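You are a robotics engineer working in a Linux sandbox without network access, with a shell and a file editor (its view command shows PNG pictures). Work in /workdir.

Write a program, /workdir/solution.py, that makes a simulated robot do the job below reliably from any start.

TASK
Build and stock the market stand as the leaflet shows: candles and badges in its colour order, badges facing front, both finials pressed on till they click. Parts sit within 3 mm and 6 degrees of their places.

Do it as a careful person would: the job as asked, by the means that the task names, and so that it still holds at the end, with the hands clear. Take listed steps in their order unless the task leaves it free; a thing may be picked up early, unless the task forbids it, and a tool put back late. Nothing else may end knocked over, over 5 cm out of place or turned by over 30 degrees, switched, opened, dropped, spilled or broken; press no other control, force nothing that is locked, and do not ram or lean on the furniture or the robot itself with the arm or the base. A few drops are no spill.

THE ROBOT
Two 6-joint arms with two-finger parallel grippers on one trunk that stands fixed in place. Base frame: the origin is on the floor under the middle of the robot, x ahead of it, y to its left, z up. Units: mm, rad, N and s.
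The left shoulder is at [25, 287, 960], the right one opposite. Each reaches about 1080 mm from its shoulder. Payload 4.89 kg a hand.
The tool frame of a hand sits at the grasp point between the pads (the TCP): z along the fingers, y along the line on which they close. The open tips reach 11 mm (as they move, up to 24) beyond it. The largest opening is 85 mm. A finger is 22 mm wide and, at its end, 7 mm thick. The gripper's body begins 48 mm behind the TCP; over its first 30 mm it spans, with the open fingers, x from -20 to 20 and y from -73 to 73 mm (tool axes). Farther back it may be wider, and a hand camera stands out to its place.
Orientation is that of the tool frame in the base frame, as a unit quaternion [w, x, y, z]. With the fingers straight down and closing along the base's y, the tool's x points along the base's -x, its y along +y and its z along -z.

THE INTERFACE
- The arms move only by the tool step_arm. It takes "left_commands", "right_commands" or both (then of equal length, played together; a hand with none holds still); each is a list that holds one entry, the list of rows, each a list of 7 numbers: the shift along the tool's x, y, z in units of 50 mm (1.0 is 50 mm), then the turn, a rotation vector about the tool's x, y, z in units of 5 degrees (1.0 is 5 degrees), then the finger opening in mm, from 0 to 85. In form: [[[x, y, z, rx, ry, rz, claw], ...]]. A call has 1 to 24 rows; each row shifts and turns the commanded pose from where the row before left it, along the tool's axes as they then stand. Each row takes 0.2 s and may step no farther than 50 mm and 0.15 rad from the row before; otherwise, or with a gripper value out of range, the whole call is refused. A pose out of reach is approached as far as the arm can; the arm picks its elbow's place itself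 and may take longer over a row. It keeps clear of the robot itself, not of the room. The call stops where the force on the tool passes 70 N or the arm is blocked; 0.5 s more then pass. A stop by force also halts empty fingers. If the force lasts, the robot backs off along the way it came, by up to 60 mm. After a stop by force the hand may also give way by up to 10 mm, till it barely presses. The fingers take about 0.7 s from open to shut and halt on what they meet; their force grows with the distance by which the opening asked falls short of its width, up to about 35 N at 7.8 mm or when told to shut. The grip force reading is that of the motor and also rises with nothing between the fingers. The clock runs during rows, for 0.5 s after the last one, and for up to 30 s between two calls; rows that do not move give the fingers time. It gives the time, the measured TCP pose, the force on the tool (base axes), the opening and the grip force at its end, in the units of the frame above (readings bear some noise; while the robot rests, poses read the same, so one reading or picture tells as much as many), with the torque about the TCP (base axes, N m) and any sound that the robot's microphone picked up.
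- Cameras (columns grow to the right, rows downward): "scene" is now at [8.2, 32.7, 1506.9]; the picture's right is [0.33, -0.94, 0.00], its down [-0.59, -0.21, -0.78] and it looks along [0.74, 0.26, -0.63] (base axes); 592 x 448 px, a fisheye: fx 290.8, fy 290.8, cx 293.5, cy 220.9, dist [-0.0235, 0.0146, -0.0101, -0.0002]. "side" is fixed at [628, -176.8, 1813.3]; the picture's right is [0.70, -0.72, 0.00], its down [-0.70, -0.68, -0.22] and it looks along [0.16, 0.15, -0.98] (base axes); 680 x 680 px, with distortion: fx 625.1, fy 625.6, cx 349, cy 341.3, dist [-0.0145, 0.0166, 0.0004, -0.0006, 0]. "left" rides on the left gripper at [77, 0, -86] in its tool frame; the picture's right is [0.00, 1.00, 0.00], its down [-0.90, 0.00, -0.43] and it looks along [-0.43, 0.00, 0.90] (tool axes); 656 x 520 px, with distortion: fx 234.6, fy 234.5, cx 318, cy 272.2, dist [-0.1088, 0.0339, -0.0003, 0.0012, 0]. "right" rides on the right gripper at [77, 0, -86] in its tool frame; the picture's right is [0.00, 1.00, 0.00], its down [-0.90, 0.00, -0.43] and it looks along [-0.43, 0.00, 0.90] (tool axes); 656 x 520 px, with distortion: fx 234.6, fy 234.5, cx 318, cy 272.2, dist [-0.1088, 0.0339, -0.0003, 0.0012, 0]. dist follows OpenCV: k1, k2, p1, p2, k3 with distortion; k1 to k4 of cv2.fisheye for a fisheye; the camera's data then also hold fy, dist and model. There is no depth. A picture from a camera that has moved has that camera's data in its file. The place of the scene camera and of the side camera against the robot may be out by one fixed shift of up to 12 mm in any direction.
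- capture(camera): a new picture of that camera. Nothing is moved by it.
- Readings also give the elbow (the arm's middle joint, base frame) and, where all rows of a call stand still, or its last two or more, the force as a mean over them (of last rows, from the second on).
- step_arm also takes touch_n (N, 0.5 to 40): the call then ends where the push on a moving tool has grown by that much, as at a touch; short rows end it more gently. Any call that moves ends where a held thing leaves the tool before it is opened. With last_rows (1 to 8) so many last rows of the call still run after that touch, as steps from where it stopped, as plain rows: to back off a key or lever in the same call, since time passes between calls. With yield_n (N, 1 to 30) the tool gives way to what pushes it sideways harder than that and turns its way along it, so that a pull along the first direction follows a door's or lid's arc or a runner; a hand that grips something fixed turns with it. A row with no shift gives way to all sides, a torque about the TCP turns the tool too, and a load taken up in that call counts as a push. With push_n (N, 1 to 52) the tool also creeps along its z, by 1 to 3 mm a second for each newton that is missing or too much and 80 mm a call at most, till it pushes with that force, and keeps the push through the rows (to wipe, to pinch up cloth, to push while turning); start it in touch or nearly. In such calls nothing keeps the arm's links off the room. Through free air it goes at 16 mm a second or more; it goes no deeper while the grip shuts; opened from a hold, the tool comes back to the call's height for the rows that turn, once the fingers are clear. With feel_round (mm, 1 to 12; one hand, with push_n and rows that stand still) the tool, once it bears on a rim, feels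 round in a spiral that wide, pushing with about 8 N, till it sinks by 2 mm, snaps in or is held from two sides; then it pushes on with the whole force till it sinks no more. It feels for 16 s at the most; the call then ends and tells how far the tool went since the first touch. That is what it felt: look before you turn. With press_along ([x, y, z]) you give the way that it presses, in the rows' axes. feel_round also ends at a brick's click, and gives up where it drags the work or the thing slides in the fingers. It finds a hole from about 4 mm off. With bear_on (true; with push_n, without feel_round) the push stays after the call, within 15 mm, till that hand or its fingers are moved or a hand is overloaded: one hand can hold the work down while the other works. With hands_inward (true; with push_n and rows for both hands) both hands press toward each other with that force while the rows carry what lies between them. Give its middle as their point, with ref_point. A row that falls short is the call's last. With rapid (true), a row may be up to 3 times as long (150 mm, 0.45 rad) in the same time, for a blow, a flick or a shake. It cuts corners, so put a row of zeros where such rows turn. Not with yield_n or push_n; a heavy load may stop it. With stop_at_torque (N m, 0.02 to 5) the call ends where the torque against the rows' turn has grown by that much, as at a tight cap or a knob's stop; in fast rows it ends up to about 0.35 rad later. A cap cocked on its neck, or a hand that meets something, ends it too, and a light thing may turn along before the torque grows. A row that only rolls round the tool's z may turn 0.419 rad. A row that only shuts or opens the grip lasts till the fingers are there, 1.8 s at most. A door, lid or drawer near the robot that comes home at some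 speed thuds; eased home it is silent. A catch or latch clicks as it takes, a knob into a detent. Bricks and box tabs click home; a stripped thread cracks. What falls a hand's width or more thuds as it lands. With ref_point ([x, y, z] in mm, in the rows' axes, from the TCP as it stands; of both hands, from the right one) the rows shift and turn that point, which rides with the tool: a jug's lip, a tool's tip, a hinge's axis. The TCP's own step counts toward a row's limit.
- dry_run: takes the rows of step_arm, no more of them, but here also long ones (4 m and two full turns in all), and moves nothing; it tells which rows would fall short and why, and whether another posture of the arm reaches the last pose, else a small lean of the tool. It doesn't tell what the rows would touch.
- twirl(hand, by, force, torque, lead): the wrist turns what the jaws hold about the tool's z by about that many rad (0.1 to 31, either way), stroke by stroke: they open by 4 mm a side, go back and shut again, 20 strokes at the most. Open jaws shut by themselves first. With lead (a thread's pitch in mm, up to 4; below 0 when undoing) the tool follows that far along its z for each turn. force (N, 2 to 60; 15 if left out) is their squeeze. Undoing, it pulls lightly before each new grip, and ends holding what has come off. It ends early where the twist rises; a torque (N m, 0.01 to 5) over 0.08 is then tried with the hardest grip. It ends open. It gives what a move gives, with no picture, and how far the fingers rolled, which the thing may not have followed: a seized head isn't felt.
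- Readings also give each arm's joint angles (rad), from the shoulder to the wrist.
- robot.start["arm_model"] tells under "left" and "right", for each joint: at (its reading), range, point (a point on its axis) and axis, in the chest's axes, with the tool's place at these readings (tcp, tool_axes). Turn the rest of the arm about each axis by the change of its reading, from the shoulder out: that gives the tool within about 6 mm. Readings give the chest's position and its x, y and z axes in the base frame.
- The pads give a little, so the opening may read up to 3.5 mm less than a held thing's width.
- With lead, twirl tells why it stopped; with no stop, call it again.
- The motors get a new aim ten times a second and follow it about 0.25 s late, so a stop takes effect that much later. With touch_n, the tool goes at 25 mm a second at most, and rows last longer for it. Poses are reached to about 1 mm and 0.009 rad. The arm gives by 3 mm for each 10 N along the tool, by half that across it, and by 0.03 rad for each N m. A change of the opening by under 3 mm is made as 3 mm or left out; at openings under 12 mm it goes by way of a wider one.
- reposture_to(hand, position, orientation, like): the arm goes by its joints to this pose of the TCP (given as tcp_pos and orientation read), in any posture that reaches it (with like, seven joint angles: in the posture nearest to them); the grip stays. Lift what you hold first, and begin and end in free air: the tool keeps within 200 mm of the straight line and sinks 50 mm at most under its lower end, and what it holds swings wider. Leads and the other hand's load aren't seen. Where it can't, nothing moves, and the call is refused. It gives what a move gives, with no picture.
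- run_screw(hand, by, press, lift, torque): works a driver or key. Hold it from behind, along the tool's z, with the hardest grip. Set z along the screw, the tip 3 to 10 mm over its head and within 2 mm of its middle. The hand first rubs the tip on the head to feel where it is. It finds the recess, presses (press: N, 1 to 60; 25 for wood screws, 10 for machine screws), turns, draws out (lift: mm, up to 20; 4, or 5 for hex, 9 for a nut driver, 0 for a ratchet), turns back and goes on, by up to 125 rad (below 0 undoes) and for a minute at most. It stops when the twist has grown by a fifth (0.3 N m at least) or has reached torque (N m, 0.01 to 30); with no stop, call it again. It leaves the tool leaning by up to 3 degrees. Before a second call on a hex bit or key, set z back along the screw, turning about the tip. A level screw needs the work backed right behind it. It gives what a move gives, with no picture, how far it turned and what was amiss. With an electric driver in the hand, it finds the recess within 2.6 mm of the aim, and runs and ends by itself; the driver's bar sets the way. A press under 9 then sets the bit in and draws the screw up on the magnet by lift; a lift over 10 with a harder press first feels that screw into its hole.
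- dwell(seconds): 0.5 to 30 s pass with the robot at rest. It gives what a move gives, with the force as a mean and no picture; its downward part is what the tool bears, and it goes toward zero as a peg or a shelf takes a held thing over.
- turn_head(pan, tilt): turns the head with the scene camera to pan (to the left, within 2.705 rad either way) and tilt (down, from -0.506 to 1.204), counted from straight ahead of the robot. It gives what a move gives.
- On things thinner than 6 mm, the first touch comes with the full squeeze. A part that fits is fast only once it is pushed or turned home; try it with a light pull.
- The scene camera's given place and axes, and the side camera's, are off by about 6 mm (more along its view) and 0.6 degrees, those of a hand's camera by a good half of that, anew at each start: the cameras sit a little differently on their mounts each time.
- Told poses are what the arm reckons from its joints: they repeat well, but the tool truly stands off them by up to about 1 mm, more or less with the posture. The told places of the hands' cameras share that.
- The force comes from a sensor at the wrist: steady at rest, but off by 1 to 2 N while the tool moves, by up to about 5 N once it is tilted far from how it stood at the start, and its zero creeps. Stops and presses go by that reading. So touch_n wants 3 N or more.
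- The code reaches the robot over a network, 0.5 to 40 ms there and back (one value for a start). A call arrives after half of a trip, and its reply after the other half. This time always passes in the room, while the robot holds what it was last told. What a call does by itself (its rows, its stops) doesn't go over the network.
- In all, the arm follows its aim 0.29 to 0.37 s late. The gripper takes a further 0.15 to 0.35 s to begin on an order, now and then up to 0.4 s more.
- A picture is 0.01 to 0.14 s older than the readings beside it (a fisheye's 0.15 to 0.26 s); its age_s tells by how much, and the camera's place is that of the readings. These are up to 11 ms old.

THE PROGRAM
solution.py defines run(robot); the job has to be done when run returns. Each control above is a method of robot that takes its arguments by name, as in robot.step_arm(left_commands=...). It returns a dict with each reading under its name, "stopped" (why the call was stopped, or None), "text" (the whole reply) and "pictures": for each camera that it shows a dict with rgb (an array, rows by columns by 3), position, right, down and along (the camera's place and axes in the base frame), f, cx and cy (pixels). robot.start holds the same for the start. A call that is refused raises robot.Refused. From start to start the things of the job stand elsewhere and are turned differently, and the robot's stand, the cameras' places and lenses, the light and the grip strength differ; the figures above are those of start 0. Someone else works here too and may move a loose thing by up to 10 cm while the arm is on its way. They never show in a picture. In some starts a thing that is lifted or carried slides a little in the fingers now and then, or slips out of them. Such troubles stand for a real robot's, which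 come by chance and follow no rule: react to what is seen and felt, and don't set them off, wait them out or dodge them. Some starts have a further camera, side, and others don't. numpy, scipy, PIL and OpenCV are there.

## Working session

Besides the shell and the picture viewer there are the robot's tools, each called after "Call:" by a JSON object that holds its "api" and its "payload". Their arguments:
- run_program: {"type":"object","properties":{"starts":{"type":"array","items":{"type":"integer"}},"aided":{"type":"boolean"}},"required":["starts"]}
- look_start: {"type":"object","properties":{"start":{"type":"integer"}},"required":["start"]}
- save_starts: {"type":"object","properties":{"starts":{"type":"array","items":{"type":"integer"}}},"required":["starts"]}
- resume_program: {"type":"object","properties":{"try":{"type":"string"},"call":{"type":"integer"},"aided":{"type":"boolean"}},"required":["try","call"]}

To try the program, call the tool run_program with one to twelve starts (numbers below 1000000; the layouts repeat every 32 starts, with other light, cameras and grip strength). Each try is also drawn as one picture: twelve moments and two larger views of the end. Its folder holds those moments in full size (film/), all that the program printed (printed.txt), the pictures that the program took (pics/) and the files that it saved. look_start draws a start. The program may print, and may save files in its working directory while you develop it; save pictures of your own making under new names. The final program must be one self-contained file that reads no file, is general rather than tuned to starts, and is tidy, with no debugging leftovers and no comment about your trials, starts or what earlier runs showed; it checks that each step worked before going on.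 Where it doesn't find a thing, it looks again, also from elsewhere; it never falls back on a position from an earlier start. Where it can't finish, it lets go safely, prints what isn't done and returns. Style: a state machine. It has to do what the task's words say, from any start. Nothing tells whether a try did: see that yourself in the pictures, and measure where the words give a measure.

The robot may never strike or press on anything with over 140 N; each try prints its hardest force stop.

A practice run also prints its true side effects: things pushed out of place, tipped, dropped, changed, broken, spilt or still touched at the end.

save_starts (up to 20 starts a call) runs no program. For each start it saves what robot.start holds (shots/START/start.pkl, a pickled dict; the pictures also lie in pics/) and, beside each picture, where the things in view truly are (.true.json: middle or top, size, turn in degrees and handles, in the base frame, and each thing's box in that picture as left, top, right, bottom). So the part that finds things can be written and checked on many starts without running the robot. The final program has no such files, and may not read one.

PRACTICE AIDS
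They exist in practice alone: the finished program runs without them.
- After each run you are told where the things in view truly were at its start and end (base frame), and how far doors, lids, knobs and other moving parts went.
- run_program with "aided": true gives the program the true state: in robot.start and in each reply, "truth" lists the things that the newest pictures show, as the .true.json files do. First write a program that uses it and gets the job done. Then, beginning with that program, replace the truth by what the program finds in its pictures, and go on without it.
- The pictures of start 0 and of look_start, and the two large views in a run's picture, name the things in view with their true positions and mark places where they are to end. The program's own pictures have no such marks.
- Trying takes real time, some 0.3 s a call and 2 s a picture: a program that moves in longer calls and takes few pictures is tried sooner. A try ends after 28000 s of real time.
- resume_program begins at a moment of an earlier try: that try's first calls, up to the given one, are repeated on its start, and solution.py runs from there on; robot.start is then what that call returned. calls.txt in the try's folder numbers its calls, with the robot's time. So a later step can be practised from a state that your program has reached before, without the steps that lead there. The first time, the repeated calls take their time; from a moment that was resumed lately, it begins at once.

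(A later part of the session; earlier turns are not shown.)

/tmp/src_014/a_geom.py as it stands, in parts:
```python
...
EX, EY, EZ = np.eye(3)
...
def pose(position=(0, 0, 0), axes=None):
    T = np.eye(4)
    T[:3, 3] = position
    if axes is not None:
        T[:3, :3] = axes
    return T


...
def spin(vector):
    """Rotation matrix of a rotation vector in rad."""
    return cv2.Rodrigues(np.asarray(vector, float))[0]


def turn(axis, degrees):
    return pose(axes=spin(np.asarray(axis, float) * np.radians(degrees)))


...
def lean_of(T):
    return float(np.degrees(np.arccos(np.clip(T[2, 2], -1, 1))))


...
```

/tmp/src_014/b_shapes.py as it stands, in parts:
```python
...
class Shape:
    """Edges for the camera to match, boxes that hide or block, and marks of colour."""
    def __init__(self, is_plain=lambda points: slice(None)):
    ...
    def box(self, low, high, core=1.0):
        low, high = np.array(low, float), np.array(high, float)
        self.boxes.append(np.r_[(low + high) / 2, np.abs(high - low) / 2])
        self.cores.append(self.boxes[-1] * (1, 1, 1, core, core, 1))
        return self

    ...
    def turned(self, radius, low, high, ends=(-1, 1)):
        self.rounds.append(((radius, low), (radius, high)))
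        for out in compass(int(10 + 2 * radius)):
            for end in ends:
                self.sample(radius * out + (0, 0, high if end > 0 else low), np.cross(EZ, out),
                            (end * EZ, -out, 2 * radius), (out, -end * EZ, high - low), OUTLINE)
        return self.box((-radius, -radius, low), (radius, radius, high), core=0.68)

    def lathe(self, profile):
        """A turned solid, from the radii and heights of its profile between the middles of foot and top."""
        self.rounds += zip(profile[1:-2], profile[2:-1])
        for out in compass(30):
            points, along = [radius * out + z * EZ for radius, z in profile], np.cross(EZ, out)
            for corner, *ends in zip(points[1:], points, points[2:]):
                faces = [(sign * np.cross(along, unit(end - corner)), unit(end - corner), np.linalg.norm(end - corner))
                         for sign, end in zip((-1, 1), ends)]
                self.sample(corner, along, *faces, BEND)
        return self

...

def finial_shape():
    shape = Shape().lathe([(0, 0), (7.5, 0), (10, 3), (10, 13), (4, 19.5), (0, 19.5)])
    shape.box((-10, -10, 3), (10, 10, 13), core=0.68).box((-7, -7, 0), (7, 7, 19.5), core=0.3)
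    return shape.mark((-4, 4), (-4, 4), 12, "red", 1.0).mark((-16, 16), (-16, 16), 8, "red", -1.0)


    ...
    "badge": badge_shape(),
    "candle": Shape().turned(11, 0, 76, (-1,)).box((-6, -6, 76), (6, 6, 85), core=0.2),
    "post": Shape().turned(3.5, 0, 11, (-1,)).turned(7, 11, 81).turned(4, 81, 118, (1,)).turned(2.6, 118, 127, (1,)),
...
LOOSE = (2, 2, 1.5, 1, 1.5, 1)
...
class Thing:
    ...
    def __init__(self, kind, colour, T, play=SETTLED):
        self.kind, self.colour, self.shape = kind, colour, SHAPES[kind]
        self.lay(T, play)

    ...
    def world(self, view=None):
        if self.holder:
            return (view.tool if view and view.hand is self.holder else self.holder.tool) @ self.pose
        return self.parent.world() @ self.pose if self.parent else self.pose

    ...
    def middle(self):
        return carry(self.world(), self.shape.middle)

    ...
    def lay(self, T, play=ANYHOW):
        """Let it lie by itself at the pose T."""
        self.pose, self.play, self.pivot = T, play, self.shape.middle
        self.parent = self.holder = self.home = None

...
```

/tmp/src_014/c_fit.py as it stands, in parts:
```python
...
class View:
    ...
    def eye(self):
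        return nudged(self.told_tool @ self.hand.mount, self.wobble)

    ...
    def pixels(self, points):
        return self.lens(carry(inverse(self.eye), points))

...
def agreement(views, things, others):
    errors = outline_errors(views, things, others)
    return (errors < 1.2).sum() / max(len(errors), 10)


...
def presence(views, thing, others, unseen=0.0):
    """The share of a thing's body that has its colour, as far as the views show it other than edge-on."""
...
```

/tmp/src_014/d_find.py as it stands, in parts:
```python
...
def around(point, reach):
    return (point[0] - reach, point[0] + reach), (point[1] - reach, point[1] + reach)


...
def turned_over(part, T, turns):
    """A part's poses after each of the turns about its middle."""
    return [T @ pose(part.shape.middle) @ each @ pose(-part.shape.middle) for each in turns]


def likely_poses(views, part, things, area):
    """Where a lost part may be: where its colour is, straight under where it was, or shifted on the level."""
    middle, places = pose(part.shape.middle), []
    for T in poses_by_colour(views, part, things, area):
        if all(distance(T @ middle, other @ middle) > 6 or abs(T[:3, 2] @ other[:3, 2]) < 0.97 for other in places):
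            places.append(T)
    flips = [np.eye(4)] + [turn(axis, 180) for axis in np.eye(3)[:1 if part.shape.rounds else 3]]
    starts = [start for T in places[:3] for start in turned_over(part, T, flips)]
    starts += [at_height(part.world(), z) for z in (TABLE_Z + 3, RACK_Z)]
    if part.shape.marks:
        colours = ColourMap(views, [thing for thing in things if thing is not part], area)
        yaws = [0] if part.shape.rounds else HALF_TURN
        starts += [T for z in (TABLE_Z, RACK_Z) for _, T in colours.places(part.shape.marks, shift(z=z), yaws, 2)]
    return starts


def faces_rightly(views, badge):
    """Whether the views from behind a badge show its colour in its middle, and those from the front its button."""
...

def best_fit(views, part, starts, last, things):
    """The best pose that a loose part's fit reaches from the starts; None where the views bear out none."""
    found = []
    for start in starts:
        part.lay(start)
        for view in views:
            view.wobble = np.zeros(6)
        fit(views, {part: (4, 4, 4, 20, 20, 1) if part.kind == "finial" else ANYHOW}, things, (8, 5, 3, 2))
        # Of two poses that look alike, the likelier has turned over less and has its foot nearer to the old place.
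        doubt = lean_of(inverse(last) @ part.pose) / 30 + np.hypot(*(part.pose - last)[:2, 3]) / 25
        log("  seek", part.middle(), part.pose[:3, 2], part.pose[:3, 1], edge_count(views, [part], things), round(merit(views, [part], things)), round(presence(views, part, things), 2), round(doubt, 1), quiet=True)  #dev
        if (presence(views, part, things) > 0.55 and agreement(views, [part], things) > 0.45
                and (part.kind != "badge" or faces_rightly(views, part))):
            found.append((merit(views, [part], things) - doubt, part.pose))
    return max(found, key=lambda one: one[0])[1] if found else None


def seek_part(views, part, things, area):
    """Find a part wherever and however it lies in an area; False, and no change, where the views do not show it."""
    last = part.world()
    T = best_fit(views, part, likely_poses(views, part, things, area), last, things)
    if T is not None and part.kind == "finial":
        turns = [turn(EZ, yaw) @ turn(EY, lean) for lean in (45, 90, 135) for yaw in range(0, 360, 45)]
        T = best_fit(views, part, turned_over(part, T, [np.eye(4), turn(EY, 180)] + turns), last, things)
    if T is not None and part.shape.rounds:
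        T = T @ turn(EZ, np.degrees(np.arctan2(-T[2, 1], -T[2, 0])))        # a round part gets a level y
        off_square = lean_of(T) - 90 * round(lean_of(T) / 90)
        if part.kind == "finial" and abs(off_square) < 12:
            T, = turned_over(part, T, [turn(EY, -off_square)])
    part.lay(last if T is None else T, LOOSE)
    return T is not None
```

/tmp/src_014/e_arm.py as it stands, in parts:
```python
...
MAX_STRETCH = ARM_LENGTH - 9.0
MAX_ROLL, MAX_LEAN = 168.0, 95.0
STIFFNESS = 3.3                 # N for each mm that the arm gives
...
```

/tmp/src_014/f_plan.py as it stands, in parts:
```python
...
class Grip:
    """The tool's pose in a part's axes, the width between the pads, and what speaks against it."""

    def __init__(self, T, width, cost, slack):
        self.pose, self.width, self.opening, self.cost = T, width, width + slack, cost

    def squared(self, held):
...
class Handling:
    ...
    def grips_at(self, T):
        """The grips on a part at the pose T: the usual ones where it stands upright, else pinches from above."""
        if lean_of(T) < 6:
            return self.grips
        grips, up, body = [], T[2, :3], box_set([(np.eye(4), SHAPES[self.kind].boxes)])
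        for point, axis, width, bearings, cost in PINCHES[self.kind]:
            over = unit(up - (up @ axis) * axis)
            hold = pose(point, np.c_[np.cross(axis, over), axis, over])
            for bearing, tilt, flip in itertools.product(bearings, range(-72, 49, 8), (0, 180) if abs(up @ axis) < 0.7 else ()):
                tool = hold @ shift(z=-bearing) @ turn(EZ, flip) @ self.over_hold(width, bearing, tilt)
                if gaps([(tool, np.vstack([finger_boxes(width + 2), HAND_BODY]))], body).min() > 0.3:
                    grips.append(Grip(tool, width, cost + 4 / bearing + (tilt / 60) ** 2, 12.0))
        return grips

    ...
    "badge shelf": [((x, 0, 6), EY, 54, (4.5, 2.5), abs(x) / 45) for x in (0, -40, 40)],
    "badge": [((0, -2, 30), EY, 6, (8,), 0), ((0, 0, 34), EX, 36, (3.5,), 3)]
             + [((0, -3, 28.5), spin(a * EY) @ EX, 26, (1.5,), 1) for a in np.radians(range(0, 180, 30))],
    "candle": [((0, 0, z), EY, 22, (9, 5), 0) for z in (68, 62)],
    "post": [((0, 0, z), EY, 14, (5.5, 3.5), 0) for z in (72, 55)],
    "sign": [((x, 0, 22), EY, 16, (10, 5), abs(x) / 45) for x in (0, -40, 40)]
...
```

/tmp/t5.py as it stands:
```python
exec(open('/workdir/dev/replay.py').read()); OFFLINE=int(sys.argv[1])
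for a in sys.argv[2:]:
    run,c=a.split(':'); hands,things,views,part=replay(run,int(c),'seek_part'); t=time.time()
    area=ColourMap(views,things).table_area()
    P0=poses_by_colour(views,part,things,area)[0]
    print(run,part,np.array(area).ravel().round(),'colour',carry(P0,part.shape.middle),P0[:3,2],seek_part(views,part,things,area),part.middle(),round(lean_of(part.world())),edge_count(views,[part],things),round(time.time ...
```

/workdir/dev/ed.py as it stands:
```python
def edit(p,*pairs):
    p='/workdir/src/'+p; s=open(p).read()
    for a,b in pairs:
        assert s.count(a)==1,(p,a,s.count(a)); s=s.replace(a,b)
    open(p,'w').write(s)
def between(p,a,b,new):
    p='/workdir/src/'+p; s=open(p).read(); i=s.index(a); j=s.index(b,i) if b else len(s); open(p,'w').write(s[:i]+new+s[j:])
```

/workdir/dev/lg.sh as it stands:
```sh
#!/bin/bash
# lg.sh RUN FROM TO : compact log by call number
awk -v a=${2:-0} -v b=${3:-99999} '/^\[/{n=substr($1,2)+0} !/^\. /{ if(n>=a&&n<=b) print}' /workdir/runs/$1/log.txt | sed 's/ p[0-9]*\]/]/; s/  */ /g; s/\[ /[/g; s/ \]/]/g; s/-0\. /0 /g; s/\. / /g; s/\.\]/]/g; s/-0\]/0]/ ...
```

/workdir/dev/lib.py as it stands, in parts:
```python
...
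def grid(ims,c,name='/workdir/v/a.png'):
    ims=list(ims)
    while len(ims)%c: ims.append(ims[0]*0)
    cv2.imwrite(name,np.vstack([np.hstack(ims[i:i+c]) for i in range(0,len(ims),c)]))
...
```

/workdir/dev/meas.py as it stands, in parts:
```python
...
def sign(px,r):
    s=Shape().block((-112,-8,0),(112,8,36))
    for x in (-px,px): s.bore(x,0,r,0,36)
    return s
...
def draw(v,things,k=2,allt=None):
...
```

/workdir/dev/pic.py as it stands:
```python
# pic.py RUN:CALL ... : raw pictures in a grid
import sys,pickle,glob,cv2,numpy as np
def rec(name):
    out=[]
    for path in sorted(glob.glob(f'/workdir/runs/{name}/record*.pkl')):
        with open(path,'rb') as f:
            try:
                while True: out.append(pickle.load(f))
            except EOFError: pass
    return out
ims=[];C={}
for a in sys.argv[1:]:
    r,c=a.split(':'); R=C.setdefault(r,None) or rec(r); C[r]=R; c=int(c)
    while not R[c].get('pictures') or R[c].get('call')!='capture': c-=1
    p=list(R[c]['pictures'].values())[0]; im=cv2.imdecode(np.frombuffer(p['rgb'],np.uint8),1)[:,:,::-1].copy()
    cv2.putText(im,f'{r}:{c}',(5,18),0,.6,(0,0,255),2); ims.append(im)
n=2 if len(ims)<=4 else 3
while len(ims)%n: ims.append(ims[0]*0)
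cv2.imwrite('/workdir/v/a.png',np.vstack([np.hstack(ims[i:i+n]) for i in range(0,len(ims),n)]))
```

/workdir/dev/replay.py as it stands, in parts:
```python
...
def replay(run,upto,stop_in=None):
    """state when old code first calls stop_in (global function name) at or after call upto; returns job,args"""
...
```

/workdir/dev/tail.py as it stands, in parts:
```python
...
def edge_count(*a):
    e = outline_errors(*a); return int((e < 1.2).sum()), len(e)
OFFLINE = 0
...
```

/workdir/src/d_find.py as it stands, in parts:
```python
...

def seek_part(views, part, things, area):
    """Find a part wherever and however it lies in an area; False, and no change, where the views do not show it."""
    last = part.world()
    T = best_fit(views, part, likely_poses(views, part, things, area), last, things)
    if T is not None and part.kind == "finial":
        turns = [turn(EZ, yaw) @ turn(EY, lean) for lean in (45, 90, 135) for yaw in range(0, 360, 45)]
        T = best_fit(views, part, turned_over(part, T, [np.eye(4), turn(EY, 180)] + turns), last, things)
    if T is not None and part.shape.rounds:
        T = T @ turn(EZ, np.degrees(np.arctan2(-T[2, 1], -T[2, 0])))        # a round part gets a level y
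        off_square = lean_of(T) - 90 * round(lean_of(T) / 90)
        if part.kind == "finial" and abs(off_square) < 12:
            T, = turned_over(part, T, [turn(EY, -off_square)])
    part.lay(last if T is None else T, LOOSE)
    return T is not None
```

View /workdir/v/a.png

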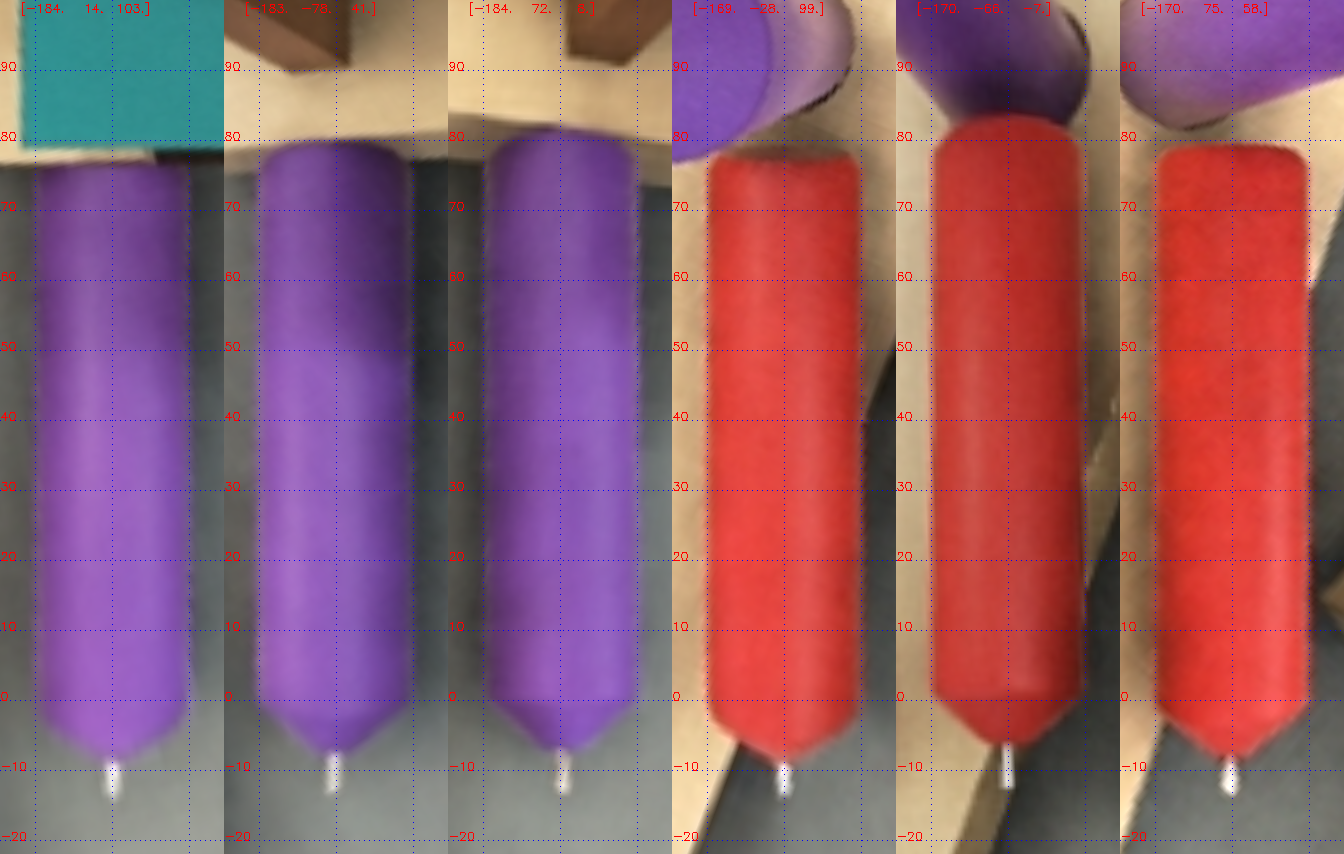

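```bash
cd /workdir; bash dev/lg.sh 014_start151 874 1130 | grep -v -E "again" | cut -c1-150 | head -60
```

```text
[874 1310s] DROP amber post 56 [912.5 -309.3 937]
[875 1312s] > heard: thud
[876 1314s] TROUBLE bring dev drop
[894 1337s] search [916.1 -299.4 959.1] 0.04 (19, 274)
[921 1369s] TROUBLE search the part is not to be seen
[944 1410s] search [917.2 -298.5 955.8] 0.03 (12, 139)
[951 1423s] found [957 -362.2 763.4] [0.7 -0.8 0] [0.8 0.7 0]
[951 1423s] == amber post right [0 16 0] 0.1 base
[960 1440s] grasp 13.9 [-0.1 0.2 0.2] [0.8 -0.1 -0.3]
[965 1447s] sight part [0.2 -0.2 -0.6 -0.3 -0.1 0] (55, 60) root [0.2 -0.1 -0.1] 0.78
[967 1449s] sight part [0 0.1 -0.1 0.2 0.1 0] (54, 59) root [0.1 0.2 0.1] 0.85
[969 1454s] sink 8 [0 4.7 11.5] TOUCH [1 -0.5 1.2]
[970 1454s] sight part [-0.1 0 -0.2 -0.1 0.6 0] (56, 60) root [-0.4 0.3 0] 0.85
[970 1454s] gauge [0 -0.1 -0.9 -0.1 0.1 0] off [0.4 4.6 11 -0.1 0 0] (56, 61)
[974 1460s] sink 9 [1.1 0.3 -0.9] [-0.7 0 4.9]
[980 1466s] verify [0.4 0.2 -0.6 -0.1 -0.3 0] (117, 124) 1.0
[980 1466s] == amber post right [0 106 0] 2.5 [636.5 20 747]
[986 1476s] spot [0.6 -0.2 0 -0.2 -1.2 0] 0.7 (98, 141) 0.91
[989 1479s] grasp 13.9 [0 -0.1 0.1] [0.6 -0.2 -0.1]
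[1004 1505s] search [700.5 26.6 747] 1.0 (419, 424)
[1004 1505s] == amber post left [0 59 0] 4.7 base
[1015 1523s] grasp 13.5 [-0.4 -0.3 0] [0.3 -0.5 0]
[1024 1536s] show [-0.2 -0.9 -0.3 -0.8 0.9 0] [(83, 84), (106, 113)] [-0.5 -0.3 -0.1]
[1027 1542s] sight part [-0.1 0.1 0 0 -0.2 0] (76, 83) root [0.7 -0.1 0.5] 0.9
[1029 1543s] sight part [0.4 0.1 0 0 -0.2 0] (80, 83) root [-0.5 0.3 -0.3] 0.82
[1031 1549s] sink 8 [0.8 3.9 12.7] TOUCH [-0.3 0.2 1.6]
[1032 1549s] sight part [0.5 -0.2 1.7 -0.1 -0.6 0] (75, 83) root [-0.1 0.6 0] 0.7
[1032 1549s] gauge [2.2 -0.1 -1.1 -0.1 0.4 0] off [2.8 4.2 11 -0.1 -0.1 -0.2] (71, 85)
[1037 1555s] sink 9 [0.7 0.1 11.1] [0.5 0.7 7.8]
[1040 1558s] sink 9 [-0.9 -0.9 11.2] [0.7 0.9 7.9]
[1043 1561s] sink 9 [0.1 0 11.3] [-0.8 0.3 8.5]
[1046 1564s] sink 9 [-1.2 0.7 11.3] [-0.9 -1.3 9.6]
[1050 1570s] sink 8 [0.3 4.6 11.2] TOUCH [0.7 -1.2 1.3]
[1051 1570s] sight part [-3.2 -0.2 1.4 -0.1 1 0] (78, 83) root [0 0.2 -0.1] 0.65
[1051 1570s] gauge [0 -0.3 0 -0.2 0.3 0] off [-0.1 4.1 11 0 -0.1 -0.3] (74, 87)
[1054 1574s] sink 9 [-0.1 0.1 11.3] [0.3 0.7 6.1]
[1057 1577s] sink 9 [1.5 -1.7 11.3] [0.7 0.7 8.3]
[1060 1580s] sink 9 [0.1 -0.8 11.1] [-0.7 -0.3 8.8]
[1063 1584s] sink 9 [1.3 -0.3 11.2] [-0.8 0 9.2]
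[1063 1584s] TROUBLE insert the part does not go in
[1082 1616s] show [-4.8 -0.2 1.2 -0.1 1.5 0] [(84, 84), (102, 111)] [0.1 -0.1 0]
[1086 1623s] sight part [-3 0.3 0 0.1 2.5 0] (77, 85) root [0.8 -0.2 0.4] 0.87
[1089 1625s] sight part [3.5 0.1 0.2 0.1 -3 0] (73, 83) root [-0.7 0.2 -0.4] 0.77
[1091 1631s] sink 8 [-0.3 4.7 12.3] TOUCH [-0.3 -1.1 1.4]
[1092 1631s] sight part [0.4 0 1.3 0 -0.5 0] (77, 83) root [-0.1 -0.2 0.1] 0.66
[1092 1631s] gauge [3.3 0 -1.2 0.1 -0.2 0] off [2.8 5.1 11.1 0.3 -0.1 0.2] (68, 87)
[1095 1635s] sink 9 [0.2 0.5 11.2] [-0.3 0.2 7.3]
[1098 1638s] sink 9 [-0.7 -0.9 11.2] [-0.1 0.4 7.2]
[1101 1641s] sink 9 [0.8 0.3 11] [-0.7 0.6 7.4]
[1104 1645s] sink 9 [-1.6 0.7 11.3] [-0.5 -0.3 7.1]
[1108 1650s] sink 8 [0.6 4 11.1] TOUCH [0.5 -0.5 1.9]
[1109 1650s] sight part [-2.9 0.1 1.5 0.1 1 0] (77, 86) root [0.1 0.7 0.2] 0.65
[1109 1650s] gauge [0.6 0.1 0.2 0.1 0.1 0] off [1.3 4.3 11 0 0 0.1] (70, 89)
[1113 1655s] sink 9 [-0.2 0.2 11.4] TOUCH [0.9 -0.6 2.4]
[1115 1658s] sink 9 [0.2 -1 11.3] [0.6 0.5 8.9]
[1118 1661s] sink 9 [1.9 -0.5 11.3] [1 0.6 10.1]
[1121 1664s] sink 9 [-1 0 11.3] [0.5 0 10.3]
[1125 1669s] sink 8 [-0.3 4.6 11.2] TOUCH [-0.3 -0.1 1.5]
[1126 1669s] sight part [-2.6 -0.3 1.5 -0.3 0.8 0] (84, 85) root [-0.2 0.2 -0.1] 0.67
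[1126 1669s] gauge [0.5 -0.4 0.1 -0.3 0 0] off [0.1 4.3 11 0 -0.1 -0.1] (82, 95)
```

```bash
cd /workdir; python dev/pic.py 014_start149:905 014_start148:2084 014_start146:442 014_start147:210 014_start151:950 014_start151:469
```

```text
(no output)
```

View /workdir/v/a.png

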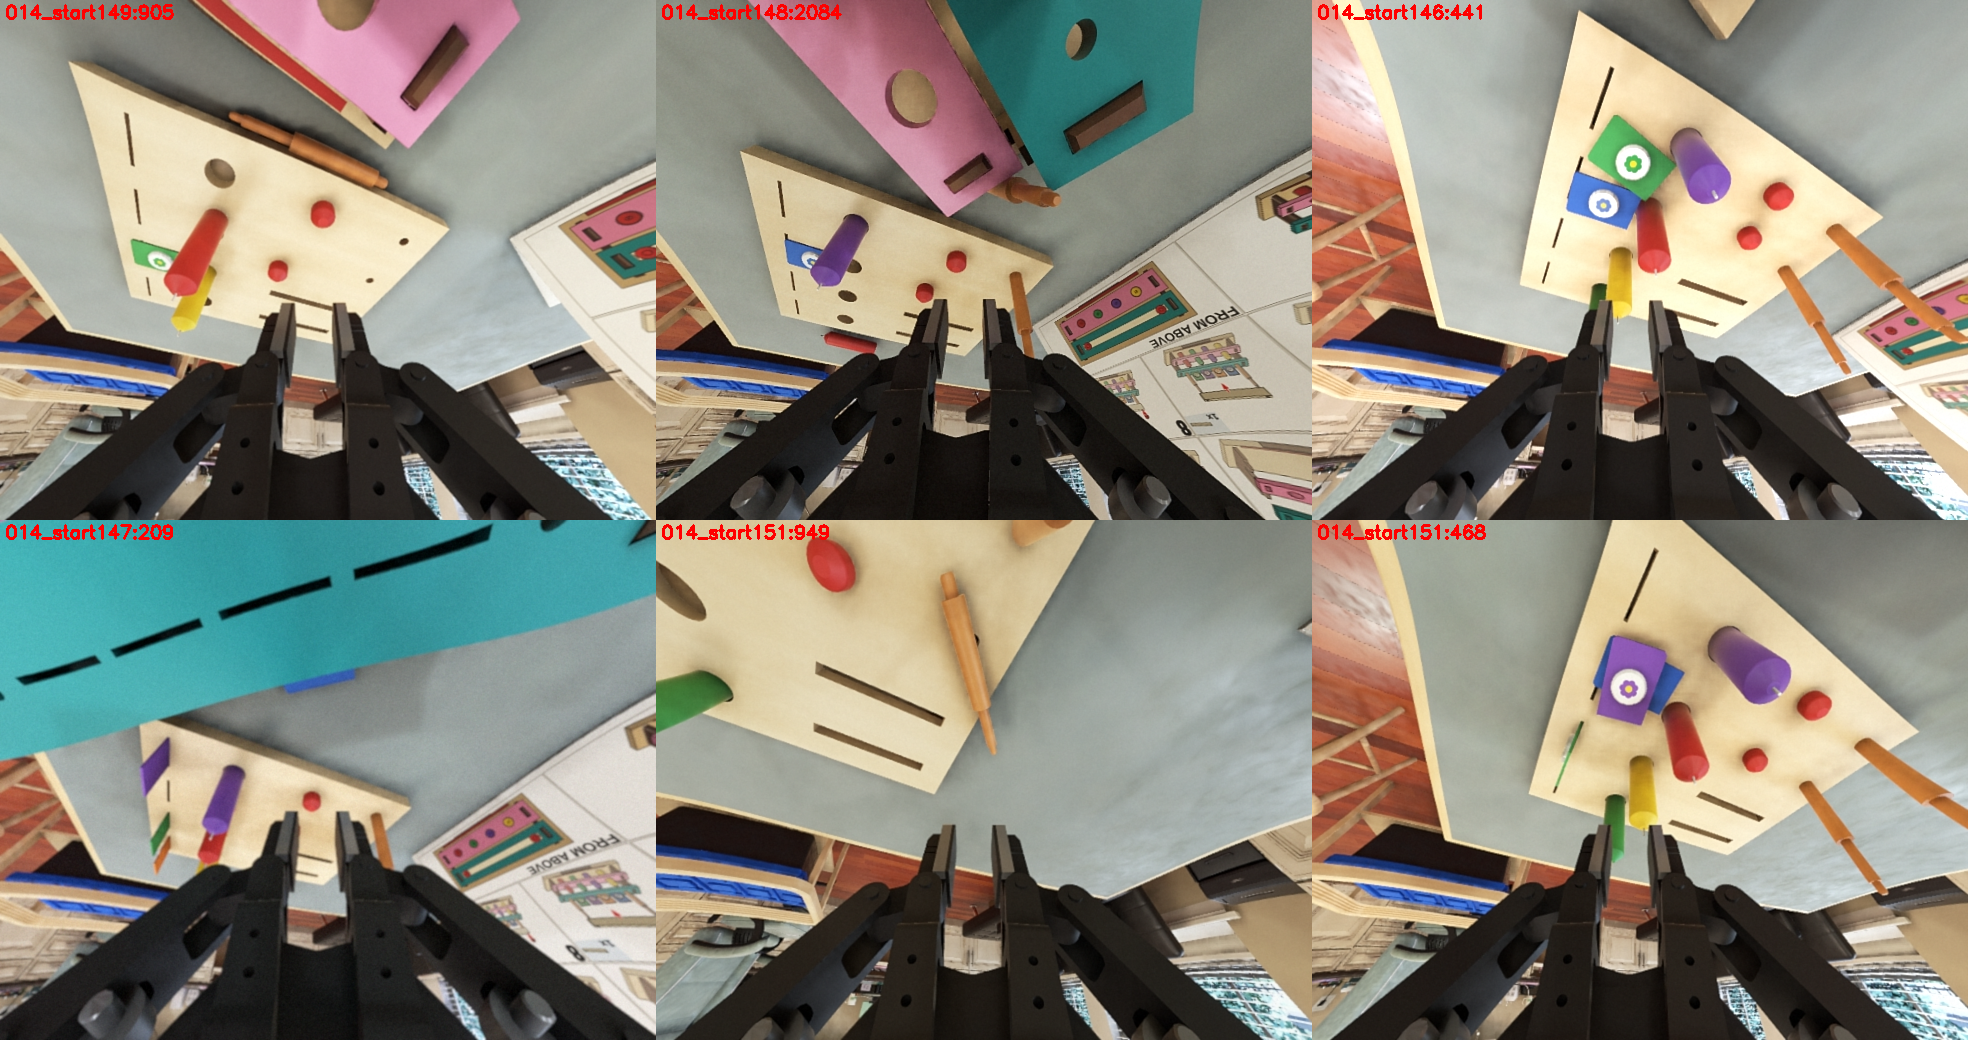

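```bash
cd /workdir; cat > /tmp/e1.py <<'EOF'
exec(open('dev/ed.py').read())
edit('b_shapes.py',
('''        """A turned solid, from the radii and heights of its profile between the middles of foot and top."""''',
 '''        """A turned surface, from the radii and heights of its profile; its first and last stretch only lead to it."""'''),
('''def finial_shape():''','''def candle_shape():
    shape = Shape().turned(11, 0, 77, (-1,)).lathe([(11, 0), (11, 77), (2, 85), (0, 85)])
    return shape.box((-6, -6, 77), (6, 6, 85), core=0.2)


def finial_shape():'''),
('''    "candle": Shape().turned(11, 0, 76, (-1,)).box((-6, -6, 76), (6, 6, 85), core=0.2),''','''    "candle": candle_shape(),'''))
EOF
python /tmp/e1.py; cat dev/lib.py | head -20; grep -h -E "found .* \[ *-?0\. +-?0\. +-?1\. *\]" /dev/null; python /tmp/t5.py 0 014_start144:879 014_start145:682 014_start145:815 014_start146:564 014_start148:732 014_start149:736 014_start150:660 014_start150:854 014_start147:629 014_start147:794 2>&1 | tail -12
```

```text
import glob,pickle,sys,os,json,time
def source(skip=()): return ''.join(open(f).read() for f in sorted(glob.glob('/workdir/src/*.py')) if os.path.basename(f)[0] not in skip)
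exec(compile(source(),'src','exec'))
np.set_printoptions(suppress=True,precision=2,linewidth=200)
class FakeRobot:
    def __init__(s,n): s.start=pickle.load(open(f'/workdir/shots/{n%32}/start.pkl','rb'))
def truth(n):
    th={}
    for f in glob.glob(f'/workdir/shots/{n%32}/pics/*.true.json'):
        for t in json.load(open(f))['things']: th[(t['name'],tuple(t['centre']))]=t
    return [th[k] for k in sorted(th)]
def draw(v,things,k=2,allt=None):
    im=cv2.resize(np.clip(v.rgb[:,:,::-1],0,255).astype(np.uint8),None,fx=k,fy=k,interpolation=cv2.INTER_CUBIC)
    for m in matches_of([v],things,allt or things,2):
        e,w,loc=m.errors()
        for p,ee in zip(v.lens(loc),e):
            c=(0,255,0) if abs(ee)<.5 else (0,200,255) if abs(ee)<1.2 else (0,0,255)
            cv2.circle(im,tuple(np.round(((p+.5)*k-.5)*8).astype(int)),7,c,-1,cv2.LINE_AA,3)
    return im
def grid(ims,c,name='/workdir/v/a.png'):
Still running in the background as job /tmp/bash_jobs.1000/9fc109188eb0 (pid 6935).
```

```bash
tail -11 /tmp/bash_jobs.1000/9fc109188eb0/stdout; nproc
```

```text
def grid(ims,c,name='/workdir/v/a.png'):
014_start144 green candle [ 624. 1276. -464.  544.] colour [ 834.9 -249.5  793.1] [-0.  0. -1.] True [ 832.8 -249.   778.4] 180 (223, 420) 5.9
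014_start145 purple candle [ 576. 1276. -612.  544.] colour [ 779.2 -221.7  793.2] [-0. -0. -1.] True [ 777.8 -222.5  787.9] 0 (237, 422) 6.2
014_start145 green candle [ 576. 1276. -612.  364.] colour [ 776.  -396.9  802.8] [ 0. -0.  1.] True [ 773.2 -396.8  780.3] 180 (243, 426) 6.1
014_start146 purple candle [ 628. 1276. -612.  612.] colour [ 862.  -148.6  757.8] [ 1.  -0.1  0. ] True [ 858.8 -147.7  752.3] 90 (451, 513) 6.5
014_start148 red candle [ 628. 1276. -564.  436.] colour [ 876.7 -143.3  775.5] [0.9 0.4 0.1] True [ 878.9 -144.5  768.2] 90 (456, 544) 6.4
014_start149 red candle [ 544. 1276. -564.  492.] colour [ 793.6 -211.7  803.4] [0.1 0.1 1. ] False [ 792.1 -212.5  789.9] 180 (183, 543) 6.7
014_start150 yellow candle [ 576. 1276. -564.  472.] colour [ 751.6 -289.3  792.8] [-0.2  0.  -1. ] True [ 753.9 -289.4  786.9] 0 (400, 411) 7.7
014_start150 green candle [ 576. 1276. -564.  664.] colour [ 767.7 -166.5  796.5] [-0.1  0.1 -1. ] True [ 765.9 -168.6  792.5] 180 (292, 494) 7.0
014_start147 yellow candle [ 576. 1274. -640.  500.] colour [ 778.5 -202.6  768.9] [0.7 0.7 0. ] True [ 781.  -202.9  760.9] 103 (412, 549) 6.9
014_start147 green candle [ 576. 1276. -640. -172.] colour [ 778.5 -442.2  793.2] [-0.  0. -1.] True [ 775.4 -442.4  787.4] 0 (236, 402) 6.7
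2
```

```bash
cd /workdir; cat > /tmp/t6.py <<'EOF'
exec(open('/workdir/dev/replay.py').read()); OFFLINE=int(sys.argv[1]); ims=[]
for a in sys.argv[2:]:
    run,c=a.split(':'); hands,things,views,part=replay(run,int(c),'seek_part')
    print(seek_part(views,part,things,around(part.middle(),120)),part.middle(),lean_of(part.world()),edge_count(views,[part],things))
    for v in views[-3:]:
        c=v.pixels(part.middle()); w=45; Z=4
        x0,y0=int(np.clip(c[0]-w,0,656-2*w)),int(np.clip(c[1]-w,0,520-2*w))
        ims.append(draw(v,[part],Z,things)[y0*Z:(y0+2*w)*Z,x0*Z:(x0+2*w)*Z])
grid(ims,3)
EOF
python /tmp/t6.py 2 014_start145:682 014_start144:879 2>&1 | cut -c1-170| tail -32
```

```text
[0 0s p0]   seek [ 777.6 -222.5  780.6] [-0. -0. -1.] [-1.  -0.2  0. ] (242, 428) 99 0.72 0.0
[0 0s p0]   seek [ 777.8 -222.5  787.9] [0. 0. 1.] [ 1.   0.1 -0. ] (235, 422) 109 0.71 6.0
[0 0s p0]   seek [ 777.7 -222.5  788.3] [0. 0. 1.] [-1.  -0.2  0. ] (232, 421) 98 0.7 6.0
[0 0s p0]   seek [ 778.  -222.5  804.7] [-0.  0. -1.] [ 1. -0. -0.] (171, 545) -35 0.86 0.0
[0 0s p0]   seek [ 777.6 -222.4  700.5] [-0.  0. -1.] [-0.8 -0.6  0. ] (0, 0) 0 0.0 0.0
[0 0s p0]   seek [ 775.8 -221.7  713. ] [ 0. -0. -1.] [-0.8 -0.6 -0. ] (11, 122) -46 0.0 0.2
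True [ 777.8 -222.5  787.9] 0.15232784037681374 (235, 422)
[0 0s p0]   seek [ 832.5 -249.1  780.2] [-0. -0. -1.] [-0.8  0.6  0. ] (254, 428) 142 0.75 0.0
[0 0s p0]   seek [ 832.6 -249.1  787.9] [0. 0. 1.] [ 0.7 -0.7 -0. ] (248, 423) 139 0.75 6.0
[0 0s p0]   seek [ 832.5 -249.1  788.3] [0. 0. 1.] [-0.9  0.5  0. ] (247, 423) 135 0.74 6.0
[0 0s p0]   seek [ 832.9 -249.2  803. ] [-0. -0. -1.] [ 1.  -0.3 -0. ] (190, 544) -3 0.88 0.0
[0 0s p0]   seek [ 832.5 -249.2  700.5] [-0. -0. -1.] [ 1.  -0.2 -0. ] (0, 0) 0 0.0 0.0
[0 0s p0]   seek [ 830.9 -250.1  713.3] [ 0.  0. -1.] [ 1.  -0.2  0. ] (10, 124) -49 0.0 0.2
True [ 832.5 -249.1  780.2] 179.75305048538934 (231, 426)
```

View /workdir/v/a.png

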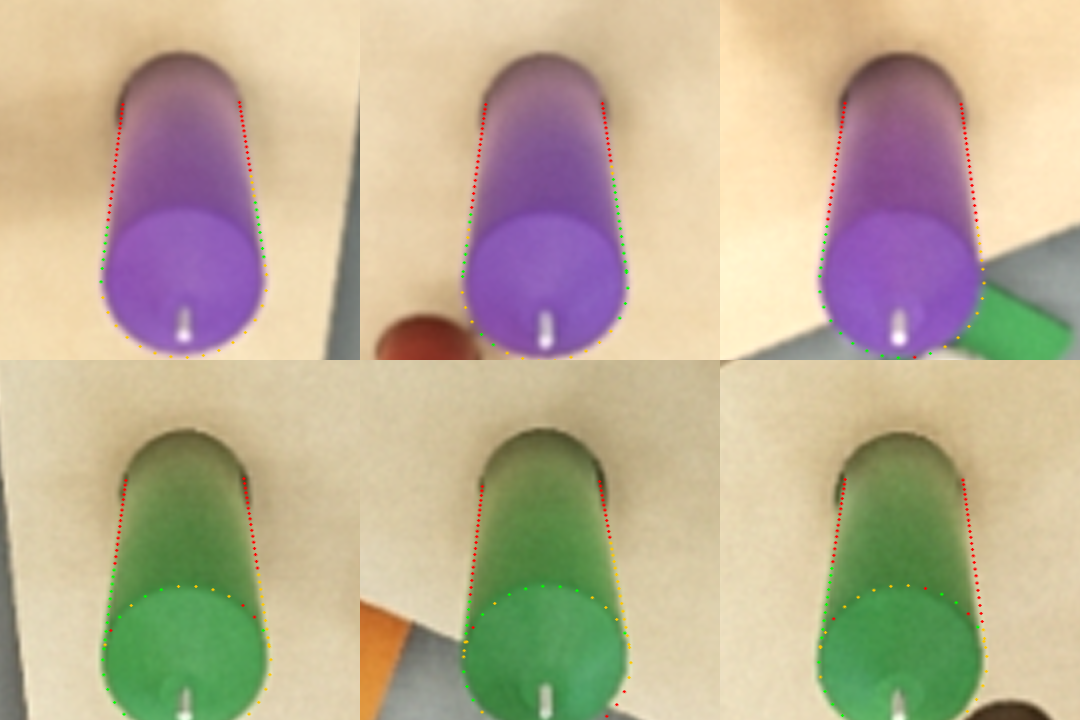

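```bash
cd /workdir; cat > /tmp/e2.py <<'EOF'
exec(open('dev/ed.py').read())
edit('b_shapes.py',
('''Shape().turned(11, 0, 77, (-1,)).lathe([(11, 0), (11, 77), (2, 85), (0, 85)])
    return shape.box((-6, -6, 77), (6, 6, 85), core=0.2)''','''Shape().turned(11, 0, 78.5, (-1,)).lathe([(11, 0), (11, 78.5), (2, 85), (0, 85)])
    return shape.box((-6, -6, 78.5), (6, 6, 85), core=0.2)'''))
edit('d_find.py',
('''def best_fit(views,''','''def is_plausible(views, part):
    if part.kind in ("candle", "post") and lean_of(part.pose) > 150:
        return False
    return (presence(views, part, part.others) > 0.55)


def best_fit(views,'''))
between('d_find.py','def is_plausible','def best_fit','''def is_plausible(views, part, things):
    """Whether the views bear out a loose part's pose; a tall one does not stand on its tip."""
    if part.kind in ("candle", "post") and lean_of(part.pose) > 150:
        return False
    return (presence(views, part, things) > 0.5 and agreement(views, [part], things) > 0.38
            and (part.kind != "badge" or faces_rightly(views, part)))


''')
edit('d_find.py',
('''        if (presence(views, part, things) > 0.55 and agreement(views, [part], things) > 0.45
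                and (part.kind != "badge" or faces_rightly(views, part))):
''','''        if is_plausible(views, part, things):
'''),
('''        off_square = lean_of(T) - 90 * round(lean_of(T) / 90)
        if part.kind == "finial" and abs(off_square) < 12:
            T, = turned_over(part, T, [turn(EY, -off_square)])
    part.lay(last if T is None else T, LOOSE)
''','''    part.lay(last if T is None else levelled(part, T), LOOSE)
'''),
('''def likely_poses(''','''def levelled(part, T):
    """A part's pose, set square on the ground where it very nearly is so."""
    up = T[2, :3]
    axis = np.eye(3)[np.abs(up).argmax()] * np.sign(up[np.abs(up).argmax()])
    if np.degrees(np.arccos(min(up @ axis, 1))) > (12 if part.kind == "finial" else 2):
        return T
    return turned_over(part, T, [pose(axes=spin(np.cross(axis, up)))])[0]


def likely_poses('''))
edit('e_arm.py',('MAX_ROLL, MAX_LEAN = 168.0, 95.0','MAX_ROLL, MAX_LEAN = 168.0, 70.0'))
edit('f_plan.py',
('''    def __init__(self, T, width, cost, slack):
        self.pose, self.width, self.opening, self.cost = T, width, width + slack, cost
''','''    def __init__(self, T, width, cost, slack, grounded=False):
        self.pose, self.width, self.opening, self.cost = T, width, width + slack, cost
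        self.grounded = grounded        # the finger tips have to scrape what the part lies on
'''),
('''                    grips.append(Grip(tool, width, cost + 4 / bearing + (tilt / 60) ** 2, 12.0))''',
'''                    grips.append(Grip(tool, width, cost + 5 / (bearing + 1) + (tilt / 60) ** 2, 10.0, bearing < 1))'''),
('''    "badge": [((0, -2, 30), EY, 6, (8,), 0), ((0, 0, 34), EX, 36, (3.5,), 3)]
             + [((0, -3, 28.5), spin(a * EY) @ EX, 26, (1.5,), 1) for a in np.radians(range(0, 180, 30))],
''','''    "badge": [((0, -2, 30), EY, 6, (8,), 0), ((0, 0, 30), EX, 36, (3.5, 0.1), 2), ((0, 0, 20), EX, 36, (3.5, 0.1), 3),
              ((0, 0, 28), EZ, 56, (3.5, 0.1), 3)],
'''),
('''    "post": [((0, 0, z), EY, 14, (5.5, 3.5), 0) for z in (72, 55)],''',
'''    "post": [((0, 0, z), EY, 14, (5.5, 3.5), 0) for z in (72, 55)] + [((0, 0, 100), EY, 8, (10, 4), 2)],'''))
EOF
python /tmp/e2.py; python /tmp/t5.py 0 014_start144:879 014_start145:682 014_start145:815 014_start146:564 014_start148:732 014_start149:736 014_start150:660 014_start150:854 014_start147:629 014_start147:794 2>&1 | tail -12
```

```text
014_start144 green candle [ 624. 1276. -464.  544.] colour [ 834.2 -248.9  794.3] [-0.  0. -1.] True [ 832.6 -249.1  786.3] 0 (231, 419) 6.1
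014_start145 purple candle [ 576. 1276. -612.  544.] colour [ 779.1 -221.9  794.8] [ 0. -0. -1.] True [ 777.8 -222.5  786.5] 0 (238, 422) 6.5
014_start145 green candle [ 576. 1276. -612.  364.] colour [ 776.1 -397.4  794.6] [-0. -0. -1.] True [ 773.3 -396.8  786.4] 0 (236, 419) 6.0
014_start146 purple candle [ 628. 1276. -612.  612.] colour [ 862.3 -147.9  759.4] [ 1.  -0.2  0.1] True [ 858.7 -147.7  752.1] 90 (464, 525) 6.7
014_start148 red candle [ 628. 1276. -564.  436.] colour [ 876.7 -144.1  775.9] [0.9 0.4 0.1] True [ 878.7 -144.5  767.6] 90 (500, 542) 6.5
014_start149 red candle [ 544. 1276. -564.  492.] colour [ 794.  -212.   803.1] [0. 0. 1.] True [ 791.6 -212.4  798.3] 0 (191, 556) 6.3
014_start150 yellow candle [ 576. 1276. -564.  472.] colour [ 751.6 -289.4  794.2] [-0.1  0.  -1. ] True [ 753.9 -289.4  785.5] 0 (406, 415) 6.6
014_start150 green candle [ 576. 1276. -564.  664.] colour [ 767.7 -167.3  797.8] [-0.1  0.1 -1. ] True [ 766.1 -168.7  798.5] 0 (288, 500) 6.2
014_start147 yellow candle [ 576. 1274. -640.  500.] colour [ 779.3 -202.1  769.6] [ 0.6  0.8 -0.1] True [ 781.9 -201.8  757.6] 103 (530, 551) 6.3
014_start147 green candle [ 576. 1276. -640. -172.] colour [ 777.5 -442.6  794.6] [-0. -0. -1.] True [ 775.4 -442.4  786. ] 0 (243, 403) 6.0
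```

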